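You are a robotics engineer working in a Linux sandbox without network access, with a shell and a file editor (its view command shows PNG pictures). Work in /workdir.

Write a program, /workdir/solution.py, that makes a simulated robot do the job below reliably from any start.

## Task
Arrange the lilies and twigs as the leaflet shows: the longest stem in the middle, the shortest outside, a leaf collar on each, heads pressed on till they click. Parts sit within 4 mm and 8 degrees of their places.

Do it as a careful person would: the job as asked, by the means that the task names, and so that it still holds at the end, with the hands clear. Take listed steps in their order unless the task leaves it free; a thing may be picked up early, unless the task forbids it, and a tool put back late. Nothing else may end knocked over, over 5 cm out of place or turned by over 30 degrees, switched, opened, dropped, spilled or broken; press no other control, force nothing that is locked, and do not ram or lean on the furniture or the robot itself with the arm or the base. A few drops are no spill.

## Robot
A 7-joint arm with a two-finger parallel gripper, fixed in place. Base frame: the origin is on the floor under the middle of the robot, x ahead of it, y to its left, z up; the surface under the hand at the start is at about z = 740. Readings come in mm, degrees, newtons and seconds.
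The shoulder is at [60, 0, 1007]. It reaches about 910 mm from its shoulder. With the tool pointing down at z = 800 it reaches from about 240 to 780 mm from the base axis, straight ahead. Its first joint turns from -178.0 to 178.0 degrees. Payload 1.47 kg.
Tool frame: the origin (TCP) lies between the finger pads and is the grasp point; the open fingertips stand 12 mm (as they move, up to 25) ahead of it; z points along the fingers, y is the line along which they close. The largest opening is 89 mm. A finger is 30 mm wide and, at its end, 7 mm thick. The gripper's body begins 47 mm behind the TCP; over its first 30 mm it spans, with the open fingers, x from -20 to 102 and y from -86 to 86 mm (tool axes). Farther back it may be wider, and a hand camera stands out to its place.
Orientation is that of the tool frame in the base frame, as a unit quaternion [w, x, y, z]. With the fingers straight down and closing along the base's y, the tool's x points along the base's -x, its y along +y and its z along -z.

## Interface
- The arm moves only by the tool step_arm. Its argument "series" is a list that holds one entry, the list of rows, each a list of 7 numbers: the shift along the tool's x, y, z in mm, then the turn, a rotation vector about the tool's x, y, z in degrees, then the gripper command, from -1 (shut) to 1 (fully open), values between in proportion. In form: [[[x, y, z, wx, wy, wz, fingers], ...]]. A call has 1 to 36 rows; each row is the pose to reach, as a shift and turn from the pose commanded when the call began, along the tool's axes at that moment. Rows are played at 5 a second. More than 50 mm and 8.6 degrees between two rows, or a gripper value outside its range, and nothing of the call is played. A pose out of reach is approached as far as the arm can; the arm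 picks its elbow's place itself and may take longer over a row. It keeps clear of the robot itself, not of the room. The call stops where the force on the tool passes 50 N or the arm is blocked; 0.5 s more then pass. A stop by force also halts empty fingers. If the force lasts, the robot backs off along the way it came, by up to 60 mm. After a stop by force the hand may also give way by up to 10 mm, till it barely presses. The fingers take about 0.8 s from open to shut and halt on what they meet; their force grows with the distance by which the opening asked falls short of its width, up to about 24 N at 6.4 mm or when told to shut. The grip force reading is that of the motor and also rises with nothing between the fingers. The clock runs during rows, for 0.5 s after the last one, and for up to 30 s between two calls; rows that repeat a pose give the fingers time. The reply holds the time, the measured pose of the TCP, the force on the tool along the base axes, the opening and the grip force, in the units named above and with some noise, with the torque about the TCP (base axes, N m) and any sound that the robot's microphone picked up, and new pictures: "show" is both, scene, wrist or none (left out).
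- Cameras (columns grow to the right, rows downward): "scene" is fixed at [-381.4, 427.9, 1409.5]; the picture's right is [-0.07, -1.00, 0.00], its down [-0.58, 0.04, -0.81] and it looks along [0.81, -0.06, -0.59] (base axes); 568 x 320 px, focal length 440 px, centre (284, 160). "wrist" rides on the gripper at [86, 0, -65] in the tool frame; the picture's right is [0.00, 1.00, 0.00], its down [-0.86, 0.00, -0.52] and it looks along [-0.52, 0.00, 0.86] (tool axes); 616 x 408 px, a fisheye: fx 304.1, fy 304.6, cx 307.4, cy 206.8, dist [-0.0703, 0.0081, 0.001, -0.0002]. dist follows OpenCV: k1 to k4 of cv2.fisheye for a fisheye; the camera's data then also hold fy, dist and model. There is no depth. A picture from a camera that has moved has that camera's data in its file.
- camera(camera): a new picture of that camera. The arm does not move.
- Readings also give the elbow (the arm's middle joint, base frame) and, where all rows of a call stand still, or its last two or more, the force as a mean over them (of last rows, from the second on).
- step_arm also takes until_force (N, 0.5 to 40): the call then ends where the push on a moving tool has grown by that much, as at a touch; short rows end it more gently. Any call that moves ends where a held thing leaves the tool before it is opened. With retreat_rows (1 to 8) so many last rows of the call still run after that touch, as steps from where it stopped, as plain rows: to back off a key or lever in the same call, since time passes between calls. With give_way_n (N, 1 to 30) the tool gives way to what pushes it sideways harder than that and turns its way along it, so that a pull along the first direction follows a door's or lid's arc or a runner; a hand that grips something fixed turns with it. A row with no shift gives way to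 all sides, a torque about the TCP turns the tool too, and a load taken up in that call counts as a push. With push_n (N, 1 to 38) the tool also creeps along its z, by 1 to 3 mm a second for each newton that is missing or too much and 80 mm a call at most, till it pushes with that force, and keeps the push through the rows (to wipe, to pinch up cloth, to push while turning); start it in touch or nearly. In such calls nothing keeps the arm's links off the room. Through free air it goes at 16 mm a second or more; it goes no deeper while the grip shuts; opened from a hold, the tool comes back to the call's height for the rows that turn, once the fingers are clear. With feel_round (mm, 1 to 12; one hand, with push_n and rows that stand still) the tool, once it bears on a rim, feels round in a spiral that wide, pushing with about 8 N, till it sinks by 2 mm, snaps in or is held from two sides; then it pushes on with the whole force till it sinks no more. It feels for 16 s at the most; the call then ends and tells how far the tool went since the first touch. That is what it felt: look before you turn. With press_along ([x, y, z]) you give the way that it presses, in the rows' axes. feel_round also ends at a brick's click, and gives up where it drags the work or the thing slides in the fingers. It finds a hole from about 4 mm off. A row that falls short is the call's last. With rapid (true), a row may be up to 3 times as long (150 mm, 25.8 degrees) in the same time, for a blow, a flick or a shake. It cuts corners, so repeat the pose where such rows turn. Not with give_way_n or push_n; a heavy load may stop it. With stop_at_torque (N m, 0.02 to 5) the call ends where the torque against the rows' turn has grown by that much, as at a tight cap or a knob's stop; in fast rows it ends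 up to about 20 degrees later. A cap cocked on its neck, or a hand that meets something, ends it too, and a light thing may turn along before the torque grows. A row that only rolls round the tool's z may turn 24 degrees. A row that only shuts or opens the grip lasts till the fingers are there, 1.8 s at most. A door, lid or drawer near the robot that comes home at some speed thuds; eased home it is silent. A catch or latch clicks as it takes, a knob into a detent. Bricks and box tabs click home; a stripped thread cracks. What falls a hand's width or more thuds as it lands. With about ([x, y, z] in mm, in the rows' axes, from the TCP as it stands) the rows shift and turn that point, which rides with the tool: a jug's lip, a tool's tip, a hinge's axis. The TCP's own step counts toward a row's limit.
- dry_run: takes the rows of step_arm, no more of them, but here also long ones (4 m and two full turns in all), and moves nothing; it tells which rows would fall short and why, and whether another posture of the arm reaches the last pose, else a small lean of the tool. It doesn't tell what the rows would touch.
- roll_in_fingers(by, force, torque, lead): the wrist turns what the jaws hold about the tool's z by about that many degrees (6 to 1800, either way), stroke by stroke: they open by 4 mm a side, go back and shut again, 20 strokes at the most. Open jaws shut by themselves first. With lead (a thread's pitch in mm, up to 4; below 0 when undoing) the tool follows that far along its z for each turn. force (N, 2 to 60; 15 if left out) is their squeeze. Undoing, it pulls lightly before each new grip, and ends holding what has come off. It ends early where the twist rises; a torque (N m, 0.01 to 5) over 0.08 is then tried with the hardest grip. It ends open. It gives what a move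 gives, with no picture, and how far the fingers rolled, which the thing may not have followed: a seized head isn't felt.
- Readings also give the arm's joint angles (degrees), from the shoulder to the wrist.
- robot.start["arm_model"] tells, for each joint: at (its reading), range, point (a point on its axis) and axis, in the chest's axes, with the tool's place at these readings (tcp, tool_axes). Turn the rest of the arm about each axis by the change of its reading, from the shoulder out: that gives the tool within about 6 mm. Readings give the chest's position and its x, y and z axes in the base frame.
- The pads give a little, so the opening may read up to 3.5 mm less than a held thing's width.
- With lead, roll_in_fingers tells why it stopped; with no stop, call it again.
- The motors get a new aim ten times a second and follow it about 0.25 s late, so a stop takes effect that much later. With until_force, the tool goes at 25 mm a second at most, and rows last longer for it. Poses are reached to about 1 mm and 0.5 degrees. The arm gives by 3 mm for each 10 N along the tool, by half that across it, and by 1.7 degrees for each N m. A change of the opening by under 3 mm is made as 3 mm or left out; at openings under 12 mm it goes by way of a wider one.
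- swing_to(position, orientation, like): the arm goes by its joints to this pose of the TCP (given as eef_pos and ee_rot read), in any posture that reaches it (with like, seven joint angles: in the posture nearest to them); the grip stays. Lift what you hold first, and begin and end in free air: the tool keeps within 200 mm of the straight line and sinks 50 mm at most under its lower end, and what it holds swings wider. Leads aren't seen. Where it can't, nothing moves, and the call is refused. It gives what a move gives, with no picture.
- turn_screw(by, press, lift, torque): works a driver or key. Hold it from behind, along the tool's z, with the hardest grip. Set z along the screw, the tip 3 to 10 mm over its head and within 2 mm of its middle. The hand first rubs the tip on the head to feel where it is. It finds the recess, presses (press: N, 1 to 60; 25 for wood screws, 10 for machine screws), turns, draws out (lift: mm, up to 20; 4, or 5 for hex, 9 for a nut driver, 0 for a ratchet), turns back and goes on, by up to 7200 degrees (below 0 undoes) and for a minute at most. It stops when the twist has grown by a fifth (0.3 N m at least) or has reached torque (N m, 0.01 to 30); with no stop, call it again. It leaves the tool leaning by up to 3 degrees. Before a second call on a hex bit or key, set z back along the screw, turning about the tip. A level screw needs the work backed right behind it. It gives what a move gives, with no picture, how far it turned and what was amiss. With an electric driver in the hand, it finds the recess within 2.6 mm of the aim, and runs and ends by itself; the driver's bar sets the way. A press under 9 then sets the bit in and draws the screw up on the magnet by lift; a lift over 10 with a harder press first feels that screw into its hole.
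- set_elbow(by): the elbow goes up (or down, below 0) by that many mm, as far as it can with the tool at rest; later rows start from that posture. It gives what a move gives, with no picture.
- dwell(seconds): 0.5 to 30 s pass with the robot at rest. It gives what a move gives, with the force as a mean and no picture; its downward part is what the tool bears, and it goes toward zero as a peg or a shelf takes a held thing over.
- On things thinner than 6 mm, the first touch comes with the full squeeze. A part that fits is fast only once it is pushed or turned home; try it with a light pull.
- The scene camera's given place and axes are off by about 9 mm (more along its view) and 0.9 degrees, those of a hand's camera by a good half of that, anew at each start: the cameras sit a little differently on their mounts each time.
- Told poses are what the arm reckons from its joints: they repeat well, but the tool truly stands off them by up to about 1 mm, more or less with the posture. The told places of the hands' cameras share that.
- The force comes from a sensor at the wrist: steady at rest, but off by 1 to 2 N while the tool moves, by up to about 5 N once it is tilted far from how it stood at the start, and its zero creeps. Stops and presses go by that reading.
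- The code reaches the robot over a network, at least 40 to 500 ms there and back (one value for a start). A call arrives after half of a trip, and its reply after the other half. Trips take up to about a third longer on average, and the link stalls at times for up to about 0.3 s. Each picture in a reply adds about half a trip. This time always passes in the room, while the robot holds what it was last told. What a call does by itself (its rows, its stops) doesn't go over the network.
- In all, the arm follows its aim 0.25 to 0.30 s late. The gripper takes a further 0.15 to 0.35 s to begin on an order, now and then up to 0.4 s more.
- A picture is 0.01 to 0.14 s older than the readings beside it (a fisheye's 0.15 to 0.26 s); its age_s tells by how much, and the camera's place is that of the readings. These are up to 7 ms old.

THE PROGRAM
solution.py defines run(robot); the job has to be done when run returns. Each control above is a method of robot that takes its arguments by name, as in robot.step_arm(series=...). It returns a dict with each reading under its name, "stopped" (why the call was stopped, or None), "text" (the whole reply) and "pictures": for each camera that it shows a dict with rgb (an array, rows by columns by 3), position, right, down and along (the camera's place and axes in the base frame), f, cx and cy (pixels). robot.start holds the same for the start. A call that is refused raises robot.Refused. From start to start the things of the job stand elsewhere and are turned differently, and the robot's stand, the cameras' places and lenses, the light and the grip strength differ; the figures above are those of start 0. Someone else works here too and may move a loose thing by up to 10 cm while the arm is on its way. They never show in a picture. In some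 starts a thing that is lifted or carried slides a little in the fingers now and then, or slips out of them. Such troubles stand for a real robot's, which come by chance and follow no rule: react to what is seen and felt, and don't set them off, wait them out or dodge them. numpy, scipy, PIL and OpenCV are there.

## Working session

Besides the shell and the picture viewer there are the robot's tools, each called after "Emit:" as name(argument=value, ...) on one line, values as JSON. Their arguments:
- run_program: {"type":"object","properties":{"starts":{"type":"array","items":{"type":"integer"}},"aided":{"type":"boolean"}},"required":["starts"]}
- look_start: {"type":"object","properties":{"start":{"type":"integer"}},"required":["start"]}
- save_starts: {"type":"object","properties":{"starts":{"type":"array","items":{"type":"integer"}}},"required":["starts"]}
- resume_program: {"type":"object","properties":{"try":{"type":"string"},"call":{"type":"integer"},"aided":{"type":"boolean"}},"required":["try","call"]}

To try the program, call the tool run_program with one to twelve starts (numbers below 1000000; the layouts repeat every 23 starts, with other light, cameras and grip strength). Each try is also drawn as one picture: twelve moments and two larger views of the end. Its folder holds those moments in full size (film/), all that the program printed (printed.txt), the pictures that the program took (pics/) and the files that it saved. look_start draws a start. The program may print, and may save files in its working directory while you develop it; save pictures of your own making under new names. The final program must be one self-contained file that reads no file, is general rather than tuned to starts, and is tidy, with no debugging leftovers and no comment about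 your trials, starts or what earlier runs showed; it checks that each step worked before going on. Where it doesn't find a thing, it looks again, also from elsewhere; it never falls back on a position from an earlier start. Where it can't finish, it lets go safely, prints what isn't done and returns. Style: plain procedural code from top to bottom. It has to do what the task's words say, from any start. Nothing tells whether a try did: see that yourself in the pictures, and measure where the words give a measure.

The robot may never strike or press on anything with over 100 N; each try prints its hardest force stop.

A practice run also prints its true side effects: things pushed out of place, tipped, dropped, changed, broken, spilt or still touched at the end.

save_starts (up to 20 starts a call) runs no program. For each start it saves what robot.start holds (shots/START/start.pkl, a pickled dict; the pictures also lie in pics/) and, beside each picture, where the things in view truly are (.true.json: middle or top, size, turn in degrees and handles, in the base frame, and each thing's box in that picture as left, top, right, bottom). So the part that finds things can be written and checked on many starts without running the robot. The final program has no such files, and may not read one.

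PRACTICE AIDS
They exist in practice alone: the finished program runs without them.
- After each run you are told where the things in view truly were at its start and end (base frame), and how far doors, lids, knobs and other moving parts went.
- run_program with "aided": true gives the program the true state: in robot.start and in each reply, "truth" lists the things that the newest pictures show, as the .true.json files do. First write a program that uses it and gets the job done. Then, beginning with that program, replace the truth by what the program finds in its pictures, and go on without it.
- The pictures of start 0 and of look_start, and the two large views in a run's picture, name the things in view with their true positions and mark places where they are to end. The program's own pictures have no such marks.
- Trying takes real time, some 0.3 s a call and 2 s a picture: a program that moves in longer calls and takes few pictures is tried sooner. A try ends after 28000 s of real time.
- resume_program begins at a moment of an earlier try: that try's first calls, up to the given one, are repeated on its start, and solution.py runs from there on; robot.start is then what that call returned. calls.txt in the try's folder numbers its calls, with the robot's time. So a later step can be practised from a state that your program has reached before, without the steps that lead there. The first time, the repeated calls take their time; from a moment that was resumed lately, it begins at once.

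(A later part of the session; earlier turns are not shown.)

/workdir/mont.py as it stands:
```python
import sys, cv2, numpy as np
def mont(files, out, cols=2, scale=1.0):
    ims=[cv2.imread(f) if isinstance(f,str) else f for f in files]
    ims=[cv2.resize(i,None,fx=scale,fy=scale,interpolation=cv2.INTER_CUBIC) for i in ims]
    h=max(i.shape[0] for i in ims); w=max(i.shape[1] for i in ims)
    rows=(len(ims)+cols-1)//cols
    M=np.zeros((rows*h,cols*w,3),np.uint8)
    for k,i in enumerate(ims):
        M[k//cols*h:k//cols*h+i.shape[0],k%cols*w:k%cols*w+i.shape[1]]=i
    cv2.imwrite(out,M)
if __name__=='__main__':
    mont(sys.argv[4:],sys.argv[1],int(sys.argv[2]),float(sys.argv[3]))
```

```bash
cd /workdir && cat src/p7.py; cat dev/hook.py
```

```text
# ---------------------------------------------------------------- taking a part

# How unsure a part's seat in the fingers is, when it is snug and when it has slid.
IN_HAND_SPREADS = {"twig": ((1, 0.5, 0.7, 1.5, 0.7, 5), (3, 0.7, 5, 2.5, 5, 20)),
                   "stem": ((0.7, 0.3, 0.7, 0.4, 0.7, 0), (2, 0.4, 5, 0.7, 5, 0)),
                   "collar": ((0.8, 0.3, 0.5, 0.7, 1.2, 2), (4, 0.5, 3, 4, 10, 8)),
                   "head": ((1, 0.5, 1, 1.5, 2, 3), (4, 0.7, 4, 3, 10, 6))}


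def see_part(part, views, spread):
    """Measures a loose part afresh; one that fits badly may have been turned over or aside."""
    others = all_but(part)
    clear = unconfused(views, part)
    if match(shape_at(part.kind, part.pose), part.pose, clear)[1] < 0.5:
        clear = views
    pose, score = refit(part.kind, part.pose, clear, spread, 2 * spread)
    log_fit('part', part.kind, part.pose, pose, score, clear)  #D
    if score < GOOD_MATCH[part.kind] + 0.15 and part.step is None:
        known, S.parts = S.parts, others[:]
        find_parts(views, middle_of(part), 50)
        for found in S.parts[len(others):]:
            if found.kind == part.kind and found.score > score + 0.08:
                pose, score = found.pose, found.score
                log_fit('anew', part.kind, part.pose, pose, score, clear)  #D
        S.parts = known
    latest, seen = match(shape_at(part.kind, pose), pose, clear[-1:])
    if score < FAIR_MATCH or seen > 0.25 and latest < POOR_MATCH:
        lose(part)
        raise Trouble(f"the {NAMES[part.kind]} is not where it was")
    part.pose = pose


def approach(part, grasp, places):
    """Brings the open fingers near the part, looking at it on the way; gives the grasp to use."""
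    if not 15 < S.order < 35:
        ready_fingers(25)
    views = []
    for attempt in range(4):
        travel(grasp.tool @ shift(z=-70), grasp.joints)
        if views:
            set_fingers(grasp.opening)
            views = views[:2] + [look(grasp.tool @ shift(z=-42))]
            see_part(part, views, 1)
        else:
            views = look_twice(grasp.tool @ shift(z=-70))
            check_fixtures(views)
            review(views, middle_of(part))
            if part not in S.parts:
                raise Trouble(f"the {NAMES[part.kind]} has been moved")
            see_part(part, views, 3)
        before, grasp = grasp, plan_grasp(part, places, grasp)
        if grasp is None:
            raise Trouble(f"the {NAMES[part.kind]} cannot be taken as it lies")
        distance, angle = apart(before.tool, grasp.tool)
        if len(views) == 3 and distance < 8 and angle < 12 and grasp.width == before.width:
            return grasp
        if angle > 60 and attempt < 2:
            views = []
    travel(grasp.tool @ shift(z=-70), grasp.joints)
    set_fingers(grasp.opening)
    return grasp


def grip(part, grasp, places):
    """Closes the fingers on a part, with a grasp that lets it be put at one of the places."""
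    part.failures += 1
    grasp = approach(part, grasp, places)
    part.tried.append(grasp.style)
    go(grasp.tool @ shift(z=-36))
    feel_toward(grasp.tool, 5)
    if apart(tool_pose(), grasp.tool)[0] > 4:
        raise Trouble(f"the fingers met something on their way to the {NAMES[part.kind]}")
    set_fingers(0)
    log('gap', S.gap, grasp.width, vec6(inv(grasp.tool) @ tool_pose()))  #D
    slack = 2.5 + 0.08 * grasp.width
    if not -slack < S.gap - grasp.width < (1.3 if part.kind == "collar" and places.direct else slack):
        set_fingers(grasp.opening)
        raise Trouble(f"the fingers did not close on the {NAMES[part.kind]} as planned")
    S.parts.remove(part)
    short = (inv(tool_pose()) @ grasp.tool)[:3, 3] * [1, 0, 1]
    S.load = Record(kind=part.kind, part=part, grasp=grasp, failures=0,
                    in_hand=pose_of(short) @ grasp.in_hand)


def take(part, grasp, places):
    """Grips a part and lifts it clear."""
    grip(part, grasp, places)
    way = part.pose[:3, 2] if part.pose[2, 2] > 0.9 else UP
    height = 75 if over_fixture("stand", part.pose[None, :3, 3])[0] else 55
    if not feel_toward(pose_of(height * way) @ tool_pose(), 8, 5):
        raise Trouble(f"the {NAMES[part.kind]} caught on something")


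def see_load(views):
    """Measures how the part sits in the fingers, from what these views have in common.

    A rod that is seen end on cannot be measured."""
    shape, before, pivot = SHAPES[S.load.kind], S.load.in_hand, S.load.grasp.pivot
    if S.load.kind in RODS and unit((inv(before @ pivot) @ S.camera)[:3, 3])[2] > cos(15):
        return
    still = [Record(lens=views[0].lens, told=S.camera, maps=np.min([v.maps for v in views], 0),
                    known=np.min([v.known for v in views], 0))]
    snug, slid = IN_HAND_SPREADS[SORTS[S.load.kind]]
    poses = [fit(shape, before, still, snug, pivot=pivot, trust=0.004),
             fit(shape, fit(shape, before, still, slid, band=3, pivot=pivot, trust=0.004), still,
                 snug, pivot=pivot, trust=0.002)]
    scores = [match(shape, pose, still)[0] for pose in poses]
    S.load.in_hand = poses[int(scores[1] > scores[0] + 0.05)]
    log_fit('load', S.load.kind, before, S.load.in_hand, scores, views)  #D


# ---------------------------------------------------------------- checking what is in place

def parts_in(socket):
    return [part for part in S.parts if part.step is not None and STEPS[part.step][1] == socket]


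def see_stand(views):
    """Measures the stand afresh by its sockets, if enough of them show well."""
    shape, before = SHAPES["sockets"], S.fixtures["stand"]
    poses = [fit(shape, pose, views, (1.2, 1.2, 0, 0, 0, 0.3), 10, trust=0.003)
             for pose in (before, fit(shape, before, views, (5, 5, 0, 0, 0, 1.5), 8, band=3))]
    scores, seen = np.transpose([match(shape, pose, views) for pose in poses])
    best = int(scores[1] > scores[0] + 0.05)
    if scores[best] > 0.16 and seen.min() * len(views) > 0.8:
        S.fixtures["stand"] = poses[best]
    log_fit('stand', 'stand', before, S.fixtures["stand"], (*scores, seen.min() * len(views)), views)  #D


def see_placed(part, views):
    """Measures a part that is in place, which may lean a little in its socket.

    A rod takes along what it carries. Gives how well the part shows, and whether enough of it
    is in view to judge by."""
    kind, socket, _ = STEPS[part.step]
    stand, before, views = S.fixtures["stand"], place_of(part), unconfused(views, part)
    shape, pivot = shape_at(kind, before), shift(z=14 - (inv(place_of(stem_in(socket))) @ before)[2, 3])
    spread = (0.7, 0.7, 0, 1.8, 1.8, 0) if kind in RODS else (1, 1, 2, 1.2, 1.2, 5)
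    pose = fit(shape, before, views, spread, pivot=pivot, trust=0.003)
    if kind == "collar" and match(shape, pose, views)[0] < GOOD_MATCH[kind]:
        spin, height = combinations(np.arange(0, 180, 10), np.arange(0, 40, 8))
        other = max(nominal_pose(part.step) @ shift(z=height) @ turn(z=spin),
                    key=lambda trial: np.prod(match(shape, trial, views)))
        other = fit(shape, other, views, spread, pivot=pivot, trust=0.003)
        pose = other if match(shape, other, views)[0] > GOOD_MATCH[kind] else pose
    score, seen = match(shape, pose, views)
    in_view = seen * len(views) > 0.3
    if score > FAIR_MATCH and in_view and pose[:3, 2] @ (stand @ SOCKETS[socket])[:3, 2] > cos(7):
        carry(parts_in(socket) if kind in RODS else [part], inv(stand) @ pose @ inv(part.pose))
    log_fit('placed%d' % socket, kind, before, pose, (score, seen, *(misfit(part) if kind not in RODS else ())), views)  #D
    return score, in_view


def misfit(part):
    """How much too high a collar or a head sits, and how far it is turned off its direction."""
    error, period = inv(nominal_pose(part.step)) @ place_of(part), 180 if part.kind == "collar" else 60
    return error[2, 3], (bearing(error[:3, 0]) + period / 2) % period - period / 2


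def is_askew(part):
    if part.kind != "collar" or part.step is None:
        return False
    height, twist = misfit(part)
    return height > 3.5 or abs(twist) > (6.5 if len(parts_in(STEPS[part.step][1])) > 2 else 4.5)


def confirm(part, views):
    """Makes sure that a part is in its place, in doubt by looks from the sides; else it is lost."""
    score, in_view = see_placed(part, views)
    if score > FAIR_MATCH and in_view and not is_askew(part):
        return
    score, in_view = see_placed(part, look_around(middle_of(part), 230, (-45, 45), tilt=45))
    if score < 0.26 and in_view:
        for gone in parts_in(STEPS[part.step][1]) if part.kind in RODS else [part]:
            lose(gone)
        raise Trouble(f"a {NAMES[part.kind]} is not in its place")


def inspect():
    """Looks over the whole arrangement; the stems show by what they carry."""
    views = look_around(point_of(S.fixtures["stand"], z=120), 330, (-40, 40), tilt=35)
    check_fixtures(views)
    for part in [part for part in S.parts if part.kind not in STEM_LENGTH]:
        confirm(part, views)


# ---------------------------------------------------------------- putting a part in place

# How far to aim toward the hand and across at first: thin things look a little nearer than they are.
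FIRST_OFFSETS = {"twig": (-0.4, 0), "stem": (-0.6, 0), "collar": (-0.6, 0), "head": (-2.1, 0)}


def see_place(step, views):
    """Measures the socket or the stem that is to take the part in the fingers."""
    kind, socket, _ = STEPS[step]
    views = [blank_out(view, [piece for piece, _ in pieces_of(kind, view.tool @ S.load.in_hand)])
             for view in views]
    see_stand(views)
    if kind not in RODS:
        score, in_view = see_placed(stem_in(socket), views)
        if score < 0.26 and in_view:
            confirm(stem_in(socket), [])
            raise Trouble("the stem was hard to see")


def plan_for_load(places):
    plan = plan_put(S.load, S.load.grasp, S.load.in_hand, places)
    if plan is None:
        S.load.failures += 2
        raise Trouble(f"the {NAMES[S.load.kind]} cannot be put down as it is held")
    return plan


def tool_over(plan, height=0.0):
    """The tool's pose that holds the part this far over its place."""
    return pose_of(height * plan.way) @ plan.pose @ inv(S.load.in_hand)


def height_over(plan):
    return (tool_pose()[:3, 3] - tool_over(plan)[:3, 3]) @ plan.way


def line_up(step):
    """Brings the part just over its place, looking at both on the way; gives the plan."""
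    plan = plan_for_load(places_for(step))
    for _ in range(3):
        travel(plan.hover, plan.joints)
        views = look_twice(plan.hover)
        check_fixtures(views)
        see_load(views)
        see_place(step, views)
        before, plan = plan, plan_for_load(places_for(step))
        if apart(before.hover, plan.hover)[1] < 20:
            break
    travel(plan.hover, plan.joints)
    relative = inv(nominal_pose(step)) @ plan.pose
    for _ in range(3):
        near = tool_over(plan, plan.entry + 15)
        views = views[:2] + look_twice(near, 20)
        see_load(views[2:])
        see_place(step, views)
        plan.pose = nominal_pose(step) @ relative
        if apart(near, tool_over(plan, plan.entry + 15))[0] < 7:
            break
    return plan


def engage(plan):
    """Lowers the part until it has gone in, trying a little aside whenever it meets the rim.

    The trials begin about where the last parts of its sort went in."""
    kind, aim, usual = S.load.kind, plan.pose, S.offsets[SORTS[S.load.kind]]
    across = unit(np.cross(plan.way, tool_pose()[:3, 1]))
    sideways = np.array([across, np.cross(plan.way, across)])
    inside = 8 if kind == "collar" else plan.entry - min(12, 0.45 * plan.entry)
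    lattice = np.transpose(combinations(range(-2, 3), range(-2, 3))) @ [[1.6, 0], [0.8, 1.39]]
    for offset in sorted(lattice, key=lambda offset: norm(offset * [1, 1.3] + [0.1, 0]))[:13]:
        plan.pose = pose_of((usual + offset) @ sideways) @ aim
        go(tool_over(plan, plan.entry + 7))
        free = feel_toward(tool_over(plan, -6 if kind in HEADS else -2), 4.5, 2)
        log('engage', usual + offset, free, 'height %.1f of %.1f' % (height_over(plan), plan.entry), S.reading['force'])  #D
        beside = kind in HEADS and free and not S.clicked and height_over(plan) < -4
        if height_over(plan) < inside and not beside:
            S.offsets[SORTS[kind]] = usual + 0.4 * offset
            return
        go(tool_over(plan, max(plan.entry, height_over(plan)) + 7), 10 if beside else 30)
        if beside:
            break
    raise Trouble(f"the {NAMES[kind]} does not go in")


def press_home(plan):
    """Presses a head on, harder and harder until it clicks, and eases off again."""
    aim = tool_pose()
    for depth in (10, 4, 4, 4, 4):
        if not S.clicked:
            push = pose_of(-depth * plan.way)
            free = feel_toward(push @ tool_pose(), 25, 0.5)
            aim = push @ aim if free else tool_pose()
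            log('press', free, S.clicked, 'height %.1f' % height_over(plan), S.reading['force'])  #D
    play(inv(aim) @ tool_pose(), 5)
    if not S.clicked:
        go(tool_over(plan, plan.entry + 25), 10)
        raise Trouble("the head did not click")


def stand_upright(socket):
    """Brings the lily whose head is in the fingers onto the axis of its upright socket."""
    top, stem = point_of(tool_pose() @ S.load.in_hand, z=HEAD_HEIGHT), stem_in(socket)
    aside = (point_of(S.fixtures["stand"] @ SOCKETS[socket]) - top) * [1, 1, 0]
    log('upright', aside)  #D
    feel_toward(pose_of(aside) @ tool_pose(), 5, 1.5)
    carry(parts_in(socket), SOCKETS[socket] @ turn(z=bearing(stem.pose[:3, 0])) @ inv(stem.pose))


def draw_away(end):
    """Draws the empty hand toward this pose, as far as the arm reaches with ease."""
    way = between(tool_pose(), end, np.linspace(0.5, 1, 6))
    feel_toward(way[np.nonzero(reach_left(way) > 6)[0].max(initial=0)], 6, 5)


def let_go(plan, step=None):
    """Opens the fingers and draws the hand away; gives the part."""
    load, S.load = S.load, None
    part, pose = load.part, tool_pose() @ load.in_hand
    if step is not None:
        spin = bearing((inv(nominal_pose(step)) @ pose)[:3, 0])
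        pose = inv(S.fixtures["stand"]) @ nominal_pose(step) @ turn(z=spin)
    part.pose, part.step, part.failures = pose, step, 0
    S.parts.append(part)
    set_fingers(load.grasp.opening)
    here = tool_pose()
    draw_away(here @ shift(z=-65) if plan.along_tool else pose_of(65 * plan.way) @ here)
    return part


def check_placed(part):
    views = look_twice(tool_pose())
    see_stand(views)
    confirm(part, views)


def put(step):
    """Puts the part in the fingers in its place and checks it there."""
    kind, socket, _ = STEPS[step]
    plan = line_up(step)
    S.clicked = False
    engage(plan)
    if kind in HEADS:
        press_home(plan)
        if SOCKETS[socket][2, 2] > cos(1):
            stand_upright(socket)
    check_placed(let_go(plan, step))


def straighten(collar):
    """Turns a collar to its direction by pushing a leaf, which also lets it slide down."""
    def next_nudge():
        height, twist = misfit(collar)
        plan = plan_nudge(collar, 10 if height > 3.5 and abs(twist) < 4.5 else -twist)
        if plan is None:
            raise Trouble("a leaf collar sits askew and cannot be reached")
        travel(plan.hover, plan.joints)
        return plan

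    collar.failures += 1
    ready_fingers(0)
    views = look_twice(next_nudge().hover)
    check_fixtures(views)
    see_stand(views)
    see_placed(collar, views)
    if not is_askew(collar):
        return
    plan = next_nudge()
    if not feel_toward(plan.push[0], 4):
        raise Trouble("the fingers met something on their way to a leaf")
    send(inv(tool_pose()) @ plan.push[1:], until_force=4)
    collar.pose = collar.pose @ turn(z=plan.angle)
    go(plan.off, 10)
    draw_away(plan.off @ shift(z=-55))
    check_placed(collar)


# ---------------------------------------------------------------- making parts easier to take

def set_aside():
    """Puts the part in the fingers back in the rack, or down on a free spot of the table."""
    plan = plan_for_load(spare_places(S.load.part))
    for _ in range(2):
        travel(plan.hover, plan.joints)
        views = look_twice(plan.hover, 20)
        see_load(views)
        before, plan = plan, plan_for_load(spare_places(S.load.part))
        if apart(before.hover, plan.hover)[0] < 60:
            break
    travel(plan.hover, plan.joints)
    if plan.entry:
        engage(plan)
    else:
        go(tool_over(plan, 10))
        feel_toward(tool_over(plan, -14), 4, 2)
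    let_go(plan)


def move_aside(part):
    """Lays a part where it is easy to take; tells whether there was a way to do so."""
    part.pose, step, part.step = place_of(part), part.step, None
    places = spare_places(part)
    grasp = plan_grasp(part, places)
    if grasp is None:
        if step is not None:
            part.pose, part.step = inv(S.fixtures["stand"]) @ part.pose, step
        return False
    take(part, grasp, places)
    set_aside()
    return True


def free_up(parts):
    """Lays one of these parts better, if need be after moving away what hems it in."""
    for part in parts:
        if move_aside(part):
            return
    for part in parts:
        def distance(other):
            return norm((middle_of(other) - middle_of(part))[:2]) - 40 * (other.kind in RODS)
        near = [other for other in S.parts if other is not part and distance(other) < 100
                and (other.step is None or other.kind == "twig")]
        for other in sorted(near, key=distance):
            if move_aside(other) and move_aside(part):
                return
    lose(parts[0])
    raise Trouble(f"no {NAMES[parts[0].kind]} can be taken as it lies")


def in_the_way(part):
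    """Whether a loose part lies on the stand, or would be hard to take once the rods stand there."""
    if part.step is not None or part.failures > 2:
        return False
    if over_fixture("stand", hull_points(part.kind, part.pose)).any():
        return True
    near = over_fixture("stand", middle_of(part)[None], 140)[0]
    if not near or next_step() > 0 or part.kind in RODS or part.tried:
        return False
    known = S.parts
    S.parts = known + rods_in_place()
    cost = min((grasp.cost for grasp in feasible_grasps(part, direct=True)), default=np.inf)
    S.parts = known
    return cost > 90


# ---------------------------------------------------------------- the job

def fetch(step):
    """Takes a part for this step, or else makes one easier to take."""
    kind, places = STEPS[step][0], places_for(step)
    if not loose_parts(kind):
        search_table(kind)
    options = [(plan_grasp(part, places), part) for part in loose_parts(kind) if part.failures < 3]
    options = [(grasp.cost + 60 * part.failures, grasp, part) for grasp, part in options if grasp]
    if options:
        _, grasp, part = min(options, key=lambda option: option[0])
        take(part, grasp, places)
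    else:
        free_up(sorted(loose_parts(kind), key=lambda part: part.failures))


def next_step():
    return min(set(range(len(STEPS) + 1)) - {part.step for part in S.parts})


def askew_collars():
    return [part for part in S.parts if is_askew(part)]


def advance(step):
    """Does the next thing that the job calls for; tells whether all is done."""
    if S.load and (step == len(STEPS) or S.load.kind != STEPS[step][0] or S.load.failures > 2):
        return set_aside()
    if not S.load:
        search_last_seen()
        for collar in askew_collars():
            if collar.failures < 5:
                return straighten(collar)
        for part in filter(in_the_way, S.parts[:]):
            if move_aside(part):
                return False
        if step == len(STEPS):
            inspect()
            return all(collar.failures >= 5 for collar in askew_collars())
        fetch(step)
    if S.load:
        put(step)
    return False


def work():
    """Goes through the leaflet's steps, beginning a step again whenever it does not work out."""
    tries, setback = np.zeros(len(STEPS) + 1, int), None
    while tries[step := next_step()] < 14:
        tries[step] += 1
        try:
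            log_step(step)  #D
            if setback:
                setback = None
                back_away()
            if advance(step):
                log('tries', tries.tolist())  #D
                return
        except (Trouble, S.robot.Refused, ValueError) as trouble:
            log('TROUBLE', trouble, __import__('traceback').format_exc() if isinstance(trouble, ValueError) else '')  #D
            setback = trouble
            if S.load:
                S.load.failures += 1
    raise Trouble(setback or "a step took too many tries")


def let_go_safely():
    """Puts down whatever is still held and takes the hand up out of the way."""
    for action in (set_aside, put_down_here):
        if S.load:
            with suppress(Trouble, S.robot.Refused):
                back_away()
                action()
    with suppress(Trouble, S.robot.Refused):
        if clearance(tool_pose()[None])[0] < 40:
            look_around(point_of(S.fixtures["stand"], z=120), 400)


def put_down_here():
    feel_toward(shift(z=S.table - tool_pose()[2, 3]) @ tool_pose(), 4, 8)
    let_go(Record(way=UP, along_tool=True))


def report():
    placed = {part.step for part in S.parts}
    for step, (kind, socket, _) in enumerate(STEPS):
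        if step not in placed:
            print(f"Not done: the {NAMES[kind]} at socket {socket + 1}.")
    for collar in askew_collars():
        print(f"Not done: the leaf collar at socket {STEPS[collar.step][1] + 1} sits askew.")
    if next_step() == len(STEPS) and not askew_collars():
        print("All twigs, stems, collars and heads are in place.")


def begin(robot):
    S.robot, S.load, S.clicked = robot, None, False
    note(robot.start)
    S.order, S.arm = FULL_GAP, arm_model(robot.start)
    S.camera, S.mount = inv(tool_pose()) @ told_eye(robot.start["pictures"]["wrist"]), np.eye(4)
    S.table, S.fixtures, S.parts, S.last_seen = 740, {}, [], []
    S.floor, S.offsets = S.table + 280, dict(FIRST_OFFSETS)


def run(robot):
    begin(robot)
    try:
        first_survey()
        work()
    except (Trouble, robot.Refused) as trouble:
        print(f"Giving up: {trouble}.")
    if "stand" in S.fixtures:
        let_go_safely()
    report()


# dev hook
import pickle as _pk, time as _tm
np.set_printoptions(precision=1, suppress=True, linewidth=200)
S.calls = -1; S.pics = -1; S.t0 = _tm.time()
def vec6(T): return np.r_[T[:3,3],rotation_vector(T)]
def log(*a):
    with open('log.txt','a') as f: print(*a,file=f)
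def log_reply(r):
    S.calls += 1; S.pics += 'wrist' in (r.get('pictures') or {})
    h=[l for l in r['text'].splitlines() if l.startswith('heard')]
    with open('replies.txt','a') as f: print(S.calls,r['t'],r['eef_pos'],r['force'],r['finger_gap'],r.get('grasp_force'),np.round(r['joint angles']),r.get('stopped'),h,file=f)
    if r.get('stopped') and 'force on the tool changed' not in r['stopped'] or h: log('  call',S.calls,r.get('stopped'),h)
    if r.get('truth'): S.truth=r['truth']
def log_view(v):
    v.number=S.pics; v.gap=S.gap
def _true(kind,pose):
    T=getattr(S,'truth',None)
    if not T or kind not in NAMES: return ''
    c={'twig':106.5,'collar':15.3,'white':31.5,'yellow':31.5}.get(kind) or STEM_LENGTH[kind]/2
    p=point_of(pose,z=c); T=[t for t in T if kind in t['name']]
    if not T: return ''
    t=min(T,key=lambda t:norm(p-t['centre']))
    return 'ERR %s tilt %.0f/%s yaw %.0f/%s'%(p-t['centre'],np.degrees(np.arccos(min(1,pose[2,2]))),t['tilt'],bearing(pose[:3,0]),t['yaw'])
def log_fit(tag,kind,before,after,score,views):
    world=tool_pose()@after if tag=='load' else after
    d=inv(before)@after
    if tag=='load': d=inv(S.load.grasp.pivot)@d@S.load.grasp.pivot
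    log('  fit',tag,kind,'#%d p%d'%(S.calls,S.pics),'d',vec6(d),'score',' '.join('%.2f'%x for x in np.ravel(score)),_true(kind,world))
    with open('fits.pkl','ab') as f: _pk.dump(dict(tag=tag,kind=kind,call=S.calls,before=before,after=after,score=score,views=[(v.number,v.gap) for v in views],tool=tool_pose(),
        cast=S.cast,mount=S.mount,camera=S.camera,pivot=S.load.grasp.pivot if S.load else None,in_hand=S.load.in_hand if S.load else None,truth=getattr(S,'truth',None),
        parts=[(p.kind,place_of(p),p.step) for p in S.parts],fixtures=dict(S.fixtures)),f)
def log_world():
    log('world call',S.calls,'t',S.reading['t'],'mount',np.round(vec6(S.mount),2).tolist(),'table',S.table,{k:missing(k) for k in NAMES if missing(k)},'stand',vec6(S.fixtures['stand']))
    _pk.dump((S.fixtures,[vars(p) for p in S.parts],S.outline,S.cast,S.mount,S.camera),open('world.pkl','wb'))
def log_grasps(*a): pass

def _plain(x):
    if isinstance(x,Record): return ('Record',{k:_plain(v) for k,v in vars(x).items()})
    if isinstance(x,list): return [_plain(v) for v in x]
    return x
def _rich(x):
    if isinstance(x,tuple) and len(x)==2 and isinstance(x[0],str) and x[0]=='Record': return Record(**{k:_rich(v) for k,v in x[1].items()})
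    if isinstance(x,list): return [_rich(v) for v in x]
    return x
def log_step(step):
    log('=== step', step, STEPS[step:step+1], 'call', S.calls, 't %.0f real %.0f'%(S.reading['t'],_tm.time()-S.t0))
    st={k:_plain(v) for k,v in vars(S).items() if k not in ('robot','reading','truth','t0')}
    st['reading']={k:v for k,v in S.reading.items() if k in ('ee_rot','eef_pos','joint angles','finger_gap','t','stopped','force')}
    with open('states.pkl','ab') as f: _pk.dump(st,f)
DEFAULTS={'offsets':dict(FIRST_OFFSETS)}
```

```bash
cd /workdir && cp -r src src_v6 && cat dev/t18.py dev/st.py dev/rs.py dev/_resume.py | cut -c1-260; cat sm lg
```

```text
# grasps on a lying part under pose noise: t18.py run start call kind
exec(open('/workdir/dev/st.py').read())
state(int(sys.argv[1]),sys.argv[2],int(sys.argv[3])); kind=sys.argv[4]
rng=np.random.default_rng(1)
for part in [p for p in S.parts if p.kind==kind and p.step is None and (p.pose[2,2]<0.8)]:
    base=part.pose; print(middle_of(part),base[2,:3])
    for k in range(8):
        part.pose=pose_of(rng.normal(0,0.8,3)*(k>0))@base@shift(z=12)@turn(*rng.normal(0,3,3)*(k>0))@shift(z=-12); part.tried=[]
        out=[]
        for way in (collar_holds() if kind=='collar' else head_holds()):
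            g=free_grasps(part,way,False); out.append('w%.0f:%d%s'%(way.width,len(g),'(%.0f)'%min(x.cost for x in g) if g else ''))
        print('  ',' '.join(out))
    part.pose=base
# load a state of a run into S:  state(run,start,call)
exec(open('/workdir/dev/off.py').read())
def states(d):
    out=[]
    with open(d+'/states.pkl','rb') as f:
        while True:
            try: out.append(pickle.load(f))
            except EOFError: return out
def rich(x):
    if isinstance(x,tuple) and len(x)==2 and isinstance(x[0],str) and x[0]=='Record': return Record(**{k:rich(v) for k,v in x[1].items()})
    if isinstance(x,list): return [rich(v) for v in x]
    return x
def state(run,start,call):
    d=rdir(run,start); st=[s for s in states(d) if s['calls']==call][0]
    for k,v in st.items(): setattr(S,k,rich(v))
    return d
import re
def at_call(d,call):
    """sets the reading to that of a call that has a fit"""
    F=[f for f in rfits(d) if f['call']>=call][0]
    l=[l for l in open(d+'/replies.txt') if l.startswith('%d '%F['call'])][0]; q=np.array(re.findall(r'\[([^\]]*)\]',l)[2].split(),float)
    x,y,z,w=Rotation.from_matrix(F['tool'][:3,:3]).as_quat(); S.reading={'ee_rot':[w,x,y,z],'eef_pos':F['tool'][:3,3],'joint angles':q,'stopped':None,'t':0}
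    return F
# rs.py run start call [python code to patch the state] -> dev/_resume.py
import sys,pickle,base64,glob
d=sorted(glob.glob(f'/workdir/runs/{int(sys.argv[1]):03d}_start{sys.argv[2]}'))[0]; call=int(sys.argv[3])
out=[]
with open(d+'/states.pkl','rb') as f:
    while True:
        try: out.append(pickle.load(f))
        except EOFError: break
st=[s for s in out if s['calls']==call][0]
open('/workdir/dev/_resume.py','w').write('''
def run(robot):
    import base64
    st=_pk.loads(base64.b64decode(%r))
    for k,v in st.items(): setattr(S,k,_rich(v))
    for k,v in DEFAULTS.items():
        if not hasattr(S,k): setattr(S,k,v)
    S.robot=robot; S.calls-=1; S.pics=-1; note(robot.start)
    %s
    try: work()
    except Trouble as t: print('Giving up',t)
    let_go_safely(); report()
'''%(base64.b64encode(pickle.dumps(st)),sys.argv[4] if len(sys.argv)>4 else ''))

def run(robot):
    import base64
    st=_pk.loads(base64.b64decode(b'gASVfhkAAAAAAAB9lCiMBWNhbGxzlE17AYwEcGljc5RLAIwEbG9hZJROjAdjbGlja2VklImMBW9yZGVylEsZjANnYXCUSxmMA2FybZSMBlJlY29yZJR9lCiMAmF0lIwWbnVtcHkuX2NvcmUubXVsdGlhcnJheZSMDF9yZWNvbnN0cnVjdJSTlIwFbnVtcHmUjAduZGFycmF5lJOUSwCFlEMBYpSHlFKU
    for k,v in st.items(): setattr(S,k,_rich(v))
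    for k,v in DEFAULTS.items():
        if not hasattr(S,k): setattr(S,k,v)
    S.robot=robot; S.calls-=1; S.pics=-1; note(robot.start)
    global next_step; next_step=lambda: min(set(range(14,18))-{p.step for p in S.parts},default=None)
    work()
#!/bin/bash
# sm run start : one-line-per-event summary
f=$(printf "runs/%03d_start%s/log.txt" $1 $2)
awk '/^=== step/{if(l)print l; l="s"$3" #"$(NF-4)" "; next} /^TROUBLE/{l=l" !"substr($0,9,60); next} /^engage/{l=l" e"; next} /^gap/{l=l" g"$2; next} /^gone/{l=l" GONE-"$2; next} /^  found/{l=l" f"; next} /^nudge plan/{l=l" N"$3; next} /^untwist/{l=l" U"; next} /fit anew/{l=l" ANEW"; next} /^  call/{if($0!~/snap/)l=l" ["substr($0,8,90)"]"; next} /^fixture/{l=l" FIX"} /^world/{l=substr($0,1,30)} END{print l}' $f | grep -vE "^s[0-9]+ #[0-9]+  (U )?g[0-9.]+ (U )?e$"
#!/bin/bash
# lg run start [from-step [to-step]]
f=$(printf "runs/%03d_start%s/log.txt" $1 $2)
awk -v a=${3:-0} -v b=${4:-${3:-99}} 'BEGIN{s=-1} /^=== step/{s=$3} s>=a&&s<=b' $f | sed 's/array//g; s/np.float64//g; s/  */ /g; s/\[ /[/g' | cut -c1-${W:-165}
```

```bash
cd /workdir && ./sm 28 50 | cut -c1-200 | head -90
```

```text
world call 32 t 90.4 mount [-1
s0 #32  g49.3 U
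s0 #62  U FIX !the stand has been moved 
s0 #77  g33.9
s0 #97  g14.4
s8 #311  g6.1 e e
s11 #391  g14.4 [404 stopped in row 18: the held thing left the tool; the commanded pose is now the measure] !the leaf collar slipped out of the fingers 
s11 #404  f f f f f f f ANEW !the leaf collar cannot be taken as it lies 
s13 #467  f f f f f f g6.7 e g6.7 e !no leaf collar can be taken as it lies 
s2 #513  f g6.7 e
s13 #565  f f f f f g14.7 e e e e e e e e e e e e e !the leaf collar does not go in 
s13 #622  e e e e e e e e e e e e e !the leaf collar does not go in 
s13 #668  e e e e e e e e e e e e e !the leaf collar does not go in 
s13 #714 
s13 #724  f f g14.7 e e e e e e e e e e e e e !the leaf collar does not go in 
s13 #780  e e e e e e e e e e e e e !the leaf collar does not go in 
s13 #826  e e e e e e e e e e e e e !the leaf collar does not go in 
s13 #872 
s13 #882  f f g14.4 [901 stopped in row 9: the held thing left the tool; the commanded pose is now the measured] !the leaf collar slipped out of the fingers 
s13 #901  f f f U GONE-collar !the leaf collar has been moved 
s13 #912  U f f f f U f f f f f f f f f f f f !no leaf collar is to be seen 
s13 #950  !no leaf collar is to be seen 
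s13 #971  !no leaf collar is to be seen 
```

```bash
cd /workdir && W=200 ./lg 28 50 11 13 | grep -v "^engage" | head -110; cat dev/off.py
```

```text
=== step 11 [('collar', 1, 115)] call 391 t 1099 real 879
plan collar [587. -288.6 751.3] n 58 (([12., 14., 15., -4., 1.]), '45+49', ([-21.9, 26.9, -2.3, 106.1, -18.3, 40.6, 72.5]))
plan collar [317.9 -439.2 764.2] n 94 (([12., 14., 15., 0., 1.]), '43+49', ([-66.3, 14. , 0.1, 121.5, 19.8, 43.5, -96. ]))
plan collar [526. -86. 753.1] n 47 (([12., 14., 0., 0., 1.]), '74+68', ([-9.5, 24.2, 0. , 105.4, -1.7, 64.6, 87. ]))
 fit part collar #396 p139 d [-0.1 -0.8 -0.1 0.6 -0.1 0.3] score 0.86 ERR [-0.9 -0. 0.4] tilt 1/0 yaw 16/16.0
plan collar [318. -440.1 764.1] n 94 (([12., 14., 15., 0., 1.]), '45+49', ([-66.6, 14.6, 0.2, 120.5, 19.8, 44.6, -96.2]))
 fit part collar #399 p140 d [0. -0. -0.1 0.1 0.1 0.1] score 0.86 ERR [-0.8 -0.1 0.3] tilt 1/0 yaw 16/16.0
plan collar [318.1 -440.1 764. ] n 94 (([12., 14., 15., 0., 1.]), '44+49', ([-66.5, 14.7, 0.2, 120.3, 19.6, 44.7, -96. ]))
gap 14.4 14 [-0. -0.4 -0.3 0.3 0. 0. ]
 call 404 stopped in row 18: the held thing left the tool; the commanded pose is now the measured one ['heard: thud']
TROUBLE the leaf collar slipped out of the fingers 
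=== step 11 [('collar', 1, 115)] call 404 t 1164 real 946
 found collar True [542.4 -10.6 748. ] 0.64 [0.1 -0.5 0.8]
plan collar [587. -288.6 751.3] n 58 (([12., 14., 15., -4., 1.]), '45+49', ([-21.9, 26.9, -2.3, 106.1, -18.3, 40.6, 72.5]))
plan collar [526. -86. 753.1] n 47 (([12., 14., 0., 0., 1.]), '74+68', ([-9.5, 24.2, 0. , 105.4, -1.7, 64.6, 87. ]))
plan collar [541.3 -14. 750.3] n 50 (([12., 14., 15., 0., 2.]), '44+54', ([-9.8, 24.1, -0.1, 106.3, 15.4, 63.6, 77.9]))
 fit part collar #412 p144 d [-6.8 3.1 16.3 0.7 5.6 11.8] score 0.32 ERR [-2.9 4.8 9.9] tilt 27/180 yaw 93/-87.0
 found collar True [544.3 -56. 748. ] 0.51 [0.1 0.2 1. ]
 found collar True [541.3 -11. 748. ] 0.34 [0.1 -0.1 1. ]
 found collar True [541.3 -29. 748. ] 0.50 [-0. -0. 1.]
 found collar True [526.3 -5. 748. ] 0.25 [0. 0. 1.]
 found collar False [544.3 -56. 748. ] 0.41 [-0.3 0.1 -0.9]
 found collar False [541.3 -11. 748. ] 0.80 [0. -0. -1.]
 fit anew collar #412 p144 d [-6.2 1.7 38.9 163.1 17.1 -45.8] score 0.80 ERR [-0.6 -0. 0.1] tilt 179/180 yaw 94/-87.0
plan collar [542.4 -33. 758.4] n 0 None
TROUBLE the leaf collar cannot be taken as it lies 
=== step 11 [('collar', 1, 115)] call 412 t 1213 real 1002
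plan collar [587. -288.6 751.3] n 58 (([12., 14., 15., -4., 1.]), '45+49', ([-21.9, 26.9, -2.3, 106.1, -18.3, 40.6, 72.5]))
plan collar [526. -86. 753.1] n 48 (([12., 14., -30., -4., 2.]), '62+184', ([-86.9, 44.6, 67.4, 116.4, -15.5, 54.7, 82.5]))
plan collar [542.4 -33. 758.4] n 0 None
 fit part collar #416 p146 d [0. -0.3 2.2 0.4 -1. 0. ] score 0.81 ERR [-0.5 0.2 1.8] tilt 1/0 yaw 97/97.0
plan collar [587.4 -288.7 753.5] n 93 (([12., 14., 15., 0., 0.]), '41+54', ([-22. , 27.2, -2. , 105.2, -16.9, 41.9, 71.4]))
 fit part collar #419 p147 d [-0.4 0.1 -0.2 -0.1 0.7 0. ] score 0.82 ERR [-0.6 0. 1.6] tilt 0/0 yaw 97/97.0
plan collar [587.4 -289. 753.3] n 95 (([12., 14., 15., 0., 1.]), '38+53', ([-21.7, 27. , -2.1, 105.8, -17.9, 41.3, 72.4]))
gap 14.4 14 [-0.4 -0.1 -0.2 -0. 0.2 0.1]
untwist [25.6 10.5 48.7 86.5 -14.9 108.3 -112.9] [-57. -14. 117. 87. 0. 106. -127.6]
 fit load collar #429 p149 d [2.2 0.4 -0.7 0.5 -1. -0.2] score 0.73 0.76 ERR [-0.1 -0.6 1. ] tilt 8/7 yaw 24/25.0
 fit stand stand #429 p149 d [-1.9 0.1 0. 0. 0. 0.1] score 0.22 0.22 1.75 
 fit placed1 medium #429 p149 d [0.7 0.9 0. 0.1 -0.4 0. ] score 0.74 0.99 ERR [-0.1 -0.2 0.1] tilt 7/8 yaw -45/-150.0
 fit load collar #432 p151 d [0. 0. -0.1 0.2 -0.1 0. ] score 0.75 0.75 ERR [-0.1 -0.4 0.7] tilt 8/7 yaw 25/25.0
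 fit stand stand #432 p151 d [-0.2 -0.1 0. 0. 0. 0. ] score 0.23 0.23 3.53 
 fit placed1 medium #432 p151 d [0.4 0.4 0. 0.4 -0.1 -0. ] score 0.73 0.92 ERR [-0.1 -0.3 0.1] tilt 7/8 yaw -45/-150.0
 fit stand stand #438 p153 d [-0.4 0.2 0. 0. 0. -0. ] score 0.23 0.23 1.93 
 fit placed1 collar #438 p153 d [0.6 0.3 1.1 -0.1 0.5 -0.2] score 0.93 0.39 1.09 -0.26 ERR [-0.3 0. 0.7] tilt 7/8 yaw 25/25.0
=== step 12 [('collar', 3, 65)] call 438 t 1314 real 1083
plan collar [526. -86. 753.1] n 49 (([12., 14., 30., -8., 0.]), '77+121', ([-86.3, 43.9, 67.6, 117.5, -14.9, 53.6, -96.9]))
plan collar [542.4 -33. 758.4] n 0 None
 fit part collar #445 p155 d [-1.1 -0.9 -0.8 0.3 1. 0.1] score 0.74 ERR [-0.2 -0.9 0.6] tilt 2/0 yaw 85/-95.0
plan collar [526.8 -87. 752.3] n 41 (([12., 14., 15., 4., 2.]), '134+58', ([-17.4, 26.8, 0. , 101.7, 10.9, 68.7, -105.4]))
 fit part collar #448 p156 d [0. -0. -0.3 0. -0.2 0.2] score 0.78 ERR [-0.2 -1. 0.3] tilt 1/0 yaw 85/-95.0
plan collar [526.8 -87. 752. ] n 38 (([12., 14., 15., 4., 2.]), '104+51', ([-17.5, 27. , 0. , 101.4, 11.1, 68.9, -105.7]))
gap 14.7 14 [-0.1 0.7 -0.6 -0. 0. -0.2]
untwist [-12.3 56.9 -108.3 81.3 50.5 132.7 79.6] [60.3 -14. -121.8 87. 0. 106. 128. ]
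 fit load collar #458 p158 d [0. 0.2 -0.8 -5. -1.2 2.9] score 0.69 0.80 ERR [1. -0.4 -1.8] tilt 10/11 yaw 158/-22.0
 fit stand stand #458 p158 d [0.9 0.3 0. 0. 0. -0. ] score 0.20 0.20 1.77 
 fit placed3 medium #458 p158 d [0.8 0.5 0. 0.1 0.2 0. ] score 0.73 0.99 ERR [-0.6 0.4 0.2] tilt 6/6 yaw -45/-149.0
 fit load collar #461 p160 d [0. 0. 0.2 0.2 0.1 -0. ] score 0.76 0.74 ERR [0.9 -0.6 -1.6] tilt 5/6 yaw 156/-24.0
 fit stand stand #461 p160 d [0.3 0.1 0. 0. 0. -0. ] score 0.21 0.21 3.43 
 fit placed3 medium #461 p160 d [0.7 0.2 0. 0.1 -0.5 0. ] score 0.73 0.79 ERR [-0.3 0.1 0.2] tilt 5/6 yaw -45/-149.0
 fit stand stand #467 p162 d [-0.1 -0.1 0. 0. 0. -0.1] score 0.20 0.20 1.83 
 fit placed3 collar #467 p162 d [-0.3 0.5 1.5 -0.1 -0.2 -3.2] score 0.90 0.33 1.50 -3.38 ERR [0.3 0.1 1.3] tilt 6/6 yaw 152/-28.0
=== step 13 [('collar', 2, 80)] call 467 t 1426 real 1172
plan collar [542.4 -33. 758.4] n 0 None
plan collar [542.4 -33. 758.4] n 0 None
plan twig [424.1 -22.3 881.5] n 32 (([182. , 6.7, -12. , -0. , 0. ]), '20+2', ([-5.7, 5.7, -0.4, 95.6, 2.1, 100.3, -2.8]))
 fit part twig #473 p164 d [0.8 1.8 0.8 0.5 -0.8 -19.9] score 0.59 ERR [-0.7 -0.8 0.9] tilt 11/10 yaw 115/128.0
plan twig [424. -23.7 882.2] n 35 (([182. , 6.7, -12. , -0. , 0. ]), '44+2', ([-8.6, 6.5, -0.6, 94.8, 5.3, 101. , 14.2]))
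 fit part twig #476 p165 d [0.1 0.2 -0.5 -0. 0. -8.7] score 0.52 ERR [-1. -0.7 0.5] tilt 11/10 yaw 106/128.0
 found twig False [433. -59.7 745. ] 0.33 [-0.1 -1. -0.3]
 found twig False [421. -11.7 787. ] 0.38 [0. -1. -0.]
 found twig False [433. -44.7 745. ] 0.33 [-0.1 1. -0.2]
 found twig False [433. -29.7 745. ] 0.33 [-0.1 1. -0.2]
 found twig False [433. -11.7 745. ] 0.34 [0.1 1. 0.2]
 found twig False [433. 15.3 745. ] 0.34 [0.1 1. 0.2]
plan twig [423.7 -23.6 881.8] n 32 (([182. , 6.7, -12. , -0. , 0. ]), '31+2', ([-9.8, 5.7, -0.7, 95.9, 6.6, 100.3, 21.9]))
gap 6.7 6.7 [0.4 0.2 -0.8 -0.3 -0.1 -0.1]
 fit load twig #483 p167 d [0.1 -0.1 0.8 1.6 -0.7 4.9] score 0.82 0.85 ERR [0.1 0.7 1.1] tilt 4/4 yaw -162/-166.0
 fit load twig #486 p169 d [0.2 -0.2 0.1 0.2 0. 3.1] score 0.79 0.80 ERR [0.4 0.1 1.3] tilt 2/2 yaw 167/159.0
plan collar [542.4 -33. 758.4] n 0 None
plan twig [424.7 -97.3 880.6] n 35 (([182. , 6.7, -12. , -0. , 0. ]), '20+2', ([-19.5, 11.5, -0.7, 89. , 4.6, 103.5, -2.2]))
 fit part twig #495 p171 d [-0.3 -0.6 -0.4 0.2 0.8 -5.1] score 0.54 ERR [-0.4 0. -0.3] tilt 14/13 yaw -65/-56.0
plan twig [424.3 -98.7 880. ] n 37 (([182. , 6.7, -12. , -0. , 0. ]), '29+2', ([-20.8, 12.2, -0.8, 88.4, 5.8, 104. , 1.7]))
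 fit part twig #498 p172 d [-0.1 0.3 0.3 0.1 0.1 2.7] score 0.54 ERR [-0.2 -0. 0. ] tilt 14/13 yaw -63/-56.0
plan twig [424.5 -98.7 880.3] n 35 (([182. , 6.7, -12. , -0. , 0. ]), '23+2', ([-20.5, 12.3, -0.8, 88.2, 5.5, 104. , -0.8]))
gap 6.7 6.7 [0.3 -0. -0.2 0.6 -0.1 -0.3]
 fit load twig #505 p174 d [-0.5 0.5 -0. -1.7 -0.2 -2.8] score 0.72 0.76 ERR [-0.3 -0.8 -0. ] tilt 1/2 yaw 10/13.0
 fit load twig #508 p176 d [0.1 -0.4 -0.1 0.2 -0. -4.1] score 0.66 0.67 ERR [-0.5 -0.5 -0.4] tilt 2/2 yaw -21/-14.0
plan collar [542.4 -33. 758.4] n 0 None
TROUBLE no leaf collar can be taken as it lies 
=== step 13 [('collar', 2, 80)] call 565 t 1706 real 1338
plan collar [545.4 -52.3 760.1] n 88 (([12., 14., -15., 8., 0.]), '43+47', ([15.5, 17.1, -11.9, 118.9, -18.3, 50.2, 94.3]))
 fit part collar #568 p198 d [6.8 -0.2 -3.7 -4.3 -2.6 -11.3] score 0.55 ERR [0. -14.7 1.6] tilt 29/180 yaw 92/-87.0
 found collar True [542.4 -52.3 748. ] 0.47 [0.1 0.1 1. ]
 found collar True [539.4 -31.3 748. ] 0.57 [0. -0.1 1. ]
plan collar [543.3 -49.3 753.7] n 46 (([12., 14., 0., -4., 1.]), '103+46', ([9. , 26.3, 0.9, 106.4, -29.9, 66.6, 117.4]))
 fit part collar #571 p199 d [0.1 -0.1 -0.1 -0. -0. 0.2] score 0.50 ERR [0.2 -14.7 1.4] tilt 29/180 yaw 92/-87.0
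 found collar True [543.3 -55.3 748. ] 0.45 [0.1 0.2 1. ]
 found collar True [540.3 -13.3 748. ] 0.51 [-0.2 0. 1. ]
 found collar True [540.3 -34.3 748. ] 0.54 [-0. 0. 1.]
plan collar [543.4 -49.3 753.6] n 44 (([12., 14., 0., -4., 1.]), '79+46', ([9. , 26.3, 0.9, 106.4, -29.9, 66.7, 117.3]))
gap 14.7 14 [-0. -0.2 -0.1 0.4 0.2 -0.1]
 fit load collar #580 p201 d [-1.4 -0.4 1.6 -0.1 5.4 3.8] score 0.41 0.53 ERR [11.9 -2.6 -7.5] tilt 6/152 yaw 174/-7.0
 fit stand stand #580 p201 d [-0.7 -0.6 0. 0. 0. 0.1] score 0.20 0.20 2.00 
 fit placed2 long #580 p201 d [-1. -0.4 0. -0.3 0.3 0. ] score 0.80 1.00 ERR [-0.9 0. -0.1] tilt 2/2 yaw -45/-150.0
 fit load collar #583 p203 d [0.1 -0.3 0.2 0.2 0.7 -0.4] score 0.53 0.53 ERR [13.3 -3.1 -6.4] tilt 3/157 yaw 170/-11.0
 fit stand stand #583 p203 d [-0.1 -0.1 0. 0. 0. 0. ] score 0.20 0.20 4.00 
 fit placed2 long #583 p203 d [-0.5 -0.4 0. -0.1 0.2 -0. ] score 0.80 0.94 ERR [-1.3 0. -0. ] tilt 2/2 yaw -45/-150.0
TROUBLE the leaf collar does not go in 
=== step 13 [('collar', 2, 80)] call 622 t 1849 real 1434
 fit load collar #626 p205 d [-0.1 0. 0.2 0.1 0.2 -0. ] score 0.52 0.52 ERR [12.3 -2.9 -6.2] tilt 2/157 yaw 170/-11.0
import sys,time,importlib; sys.path[:0]=['/workdir/dev','/workdir']
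import glob,pickle
from cam import survey,load
from mont import mont
for f in sorted(glob.glob('/workdir/src/p?.py')): exec(compile(open(f).read(),f,'exec'))
np.set_printoptions(precision=2, suppress=True, linewidth=170)
import os; DEBUG=os.environ.get("D")
def log(*a):
    if DEBUG: print(*a)
def log_grasps(*a): pass
S.load=None; S.floor=740
def rpose(r):
    w,x,y,z=r['ee_rot']; return pose_of(r['eef_pos'],Rotation.from_quat([x,y,z,w]).as_matrix())
def setup(shots,cal=True):
    shots=[r for r in shots if 'wrist' in r['pictures']]
    pics=[r['pictures']['wrist'] for r in shots]
    S.camera=inv(rpose(shots[0]))@told_eye(pics[0]); S.cast=colour_cast(pics)
    S.mount=calibrate(pics) if cal is True else shift(*cal[:3])@turn(*cal[3:])
    return [hand_view(p,r['finger_gap']) for p,r in zip(pics,shots)]
def vec6(T): return np.r_[T[:3,3],rotation_vector(T)]
def draw(view,items,centre=None,size=60,out=300):
    c=centre if centre is not None else point_of(items[0][1],z=SHAPES[items[0][0]].middle)
    E=inv(eye_of(view)); l=apply(E,[c]); u,v=[float(a[0]) for a in to_pixels(view.lens,l)]; h=size*304/norm(l); k=out/(2*h)
    M=np.array([[k,0,-(u-h)*k],[0,k,-(v-h)*k]])
    im=cv2.warpAffine(np.ascontiguousarray(view.lens['rgb'][...,::-1]),M,(out,out),flags=cv2.INTER_CUBIC)
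    im=np.clip(im*1.25,0,255).astype(np.uint8)
    for kind,pose in items:
        a,b,col,_=outline(shape_at(kind,pose) if pose[2,3]>700 else SHAPES[kind],inv(E@pose)[:3,3]); p=apply(E@pose,(a+b)[:len(a)//2]/2)
        for x,y in zip(*to_pixels(view.lens,p)): cv2.circle(im,(int(round((x-u+h)*k*16)),int(round((y-v+h)*k*16))),16,(0,0,255),-1,cv2.LINE_AA,4)
    return im
def maps_im(view):
    m=view.maps/255.; col=np.array([[120,60,20],[0,200,0],[0,55,130],[255,255,255],[0,230,255],[0,0,0],[30,70,110],[255,0,255],[0,0,0],[0,0,0]])
    im=np.clip(np.einsum('kij,kc->ijc',m,col),0,255).astype(np.uint8); im[np.isnan(view.known)]=(0,0,90); return im
import json
def rdir(run,start=None):
    return sorted(glob.glob(f'/workdir/runs/{run:03d}_start{"*" if start is None else start}'))[0]
def rpic(d,n):
    n=rnums(d)[n]
    p=json.load(open(f'{d}/pics/{n:03d}_wrist.json')); p['rgb']=cv2.imread(f'{d}/pics/{n:03d}_wrist.png')[...,::-1].copy(); return p
def rnums(d): return sorted(int(os.path.basename(f).split('_')[0]) for f in glob.glob(d+'/pics/*_wrist.json'))
def rfits(d):
    out=[]
    with open(d+'/fits.pkl','rb') as f:
        while True:
            try: out.append(pickle.load(f))
            except EOFError: return out
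def rviews(d,F,tool=False):
    S.cast,S.mount,S.camera=F['cast'],F['mount'],F['camera']
    V=[hand_view(rpic(d,n),g) for n,g in F['views']]
    return [Record(**{**vars(v),'told':S.camera}) for v in V] if tool else V
```

```bash
cd /workdir && for r in 02[0-8]; do for d in runs/${r}_start*; do :; done; done; for d in runs/02[0-8]_start*; do [ -f $d/log.txt ] && echo -n "$(basename $d): " && awk '/^world/{exit} /found collar/{s=$0; sub(/.*\] 0\./,"0.",s); printf "%s%s ", substr($3,1,1), substr(s,1,4)}' $d/log.txt && echo; done; grep -h "fit part collar" runs/02[0-8]_start*/log.txt | sed 's/.*score \([0-9.]*\).*/\1/' | sort -n | awk '{a[NR]=$1} END{for(i=0;i<=20;i++) printf "%s ", a[int(1+(NR-1)*i/20)]; print NR}'
```

```text
020_start1: T0.34 F0.90 T0.61 
021_start23: T0.77 T0.75 T0.77 T0.73 T0.75 
021_start25: T0.80 T0.71 T0.77 T0.48 T0.69 T0.29 T0.26 F0.67 
022_start19: 
023_start26: T0.80 T0.77 T0.77 T0.74 T0.77 
023_start31: T0.36 T0.72 T0.80 T0.73 T0.78 F0.49 F0.15 
023_start41: T0.78 T0.80 T0.74 T0.65 T0.86 
023_start48: T0.79 T0.80 T0.72 T0.39 T0.74 T0.31 T0.34 F0.72 
024_start26: 
024_start29: 
024_start31: 
024_start36: T0.78 T0.71 T0.65 T0.60 T0.69 
024_start41: 
024_start42: 
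024_start44: 
024_start48: 
025_start26: T0.80 T0.77 T0.78 T0.74 T0.77 
025_start31: T0.39 T0.74 T0.80 T0.73 T0.78 F0.49 F0.15 
025_start41: T0.79 T0.78 T0.74 T0.68 T0.83 
025_start48: T0.80 T0.79 T0.72 T0.38 T0.74 T0.32 F0.73 
026_start44: T0.39 T0.78 T0.76 T0.75 T0.73 F0.43 
026_start64: T0.80 T0.77 T0.71 T0.61 T0.82 
026_start71: T0.81 T0.79 T0.73 T0.44 T0.74 T0.32 T0.17 F0.72 
026_start72: T0.77 T0.77 T0.74 T0.78 T0.80 
027_start29: T0.82 T0.83 T0.81 T0.80 T0.76 
027_start33: T0.80 T0.81 T0.77 T0.81 T0.78 
027_start38: T0.79 T0.76 T0.77 T0.70 T0.77 
027_start39: T0.46 T0.78 T0.77 T0.84 T0.79 T0.79 
027_start40: T0.78 T0.76 T0.82 T0.80 T0.76 
027_start42: T0.77 T0.77 T0.78 T0.74 T0.79 
028_start46: T0.79 T0.73 T0.77 T0.79 T0.79 
028_start47: T0.81 T0.78 T0.78 T0.78 T0.61 
028_start50: T0.74 T0.76 T0.78 T0.77 T0.77 
028_start51: T0.78 T0.73 T0.70 T0.71 T0.80 
028_start62: T0.46 T0.78 T0.78 T0.80 T0.81 T0.85 
028_start63: T0.72 T0.77 T0.70 T0.73 T0.69 
0.16 0.65 0.74 0.79 0.81 0.81 0.82 0.82 0.83 0.83 0.83 0.84 0.84 0.84 0.85 0.85 0.85 0.86 0.86 0.87 0.88 404
```

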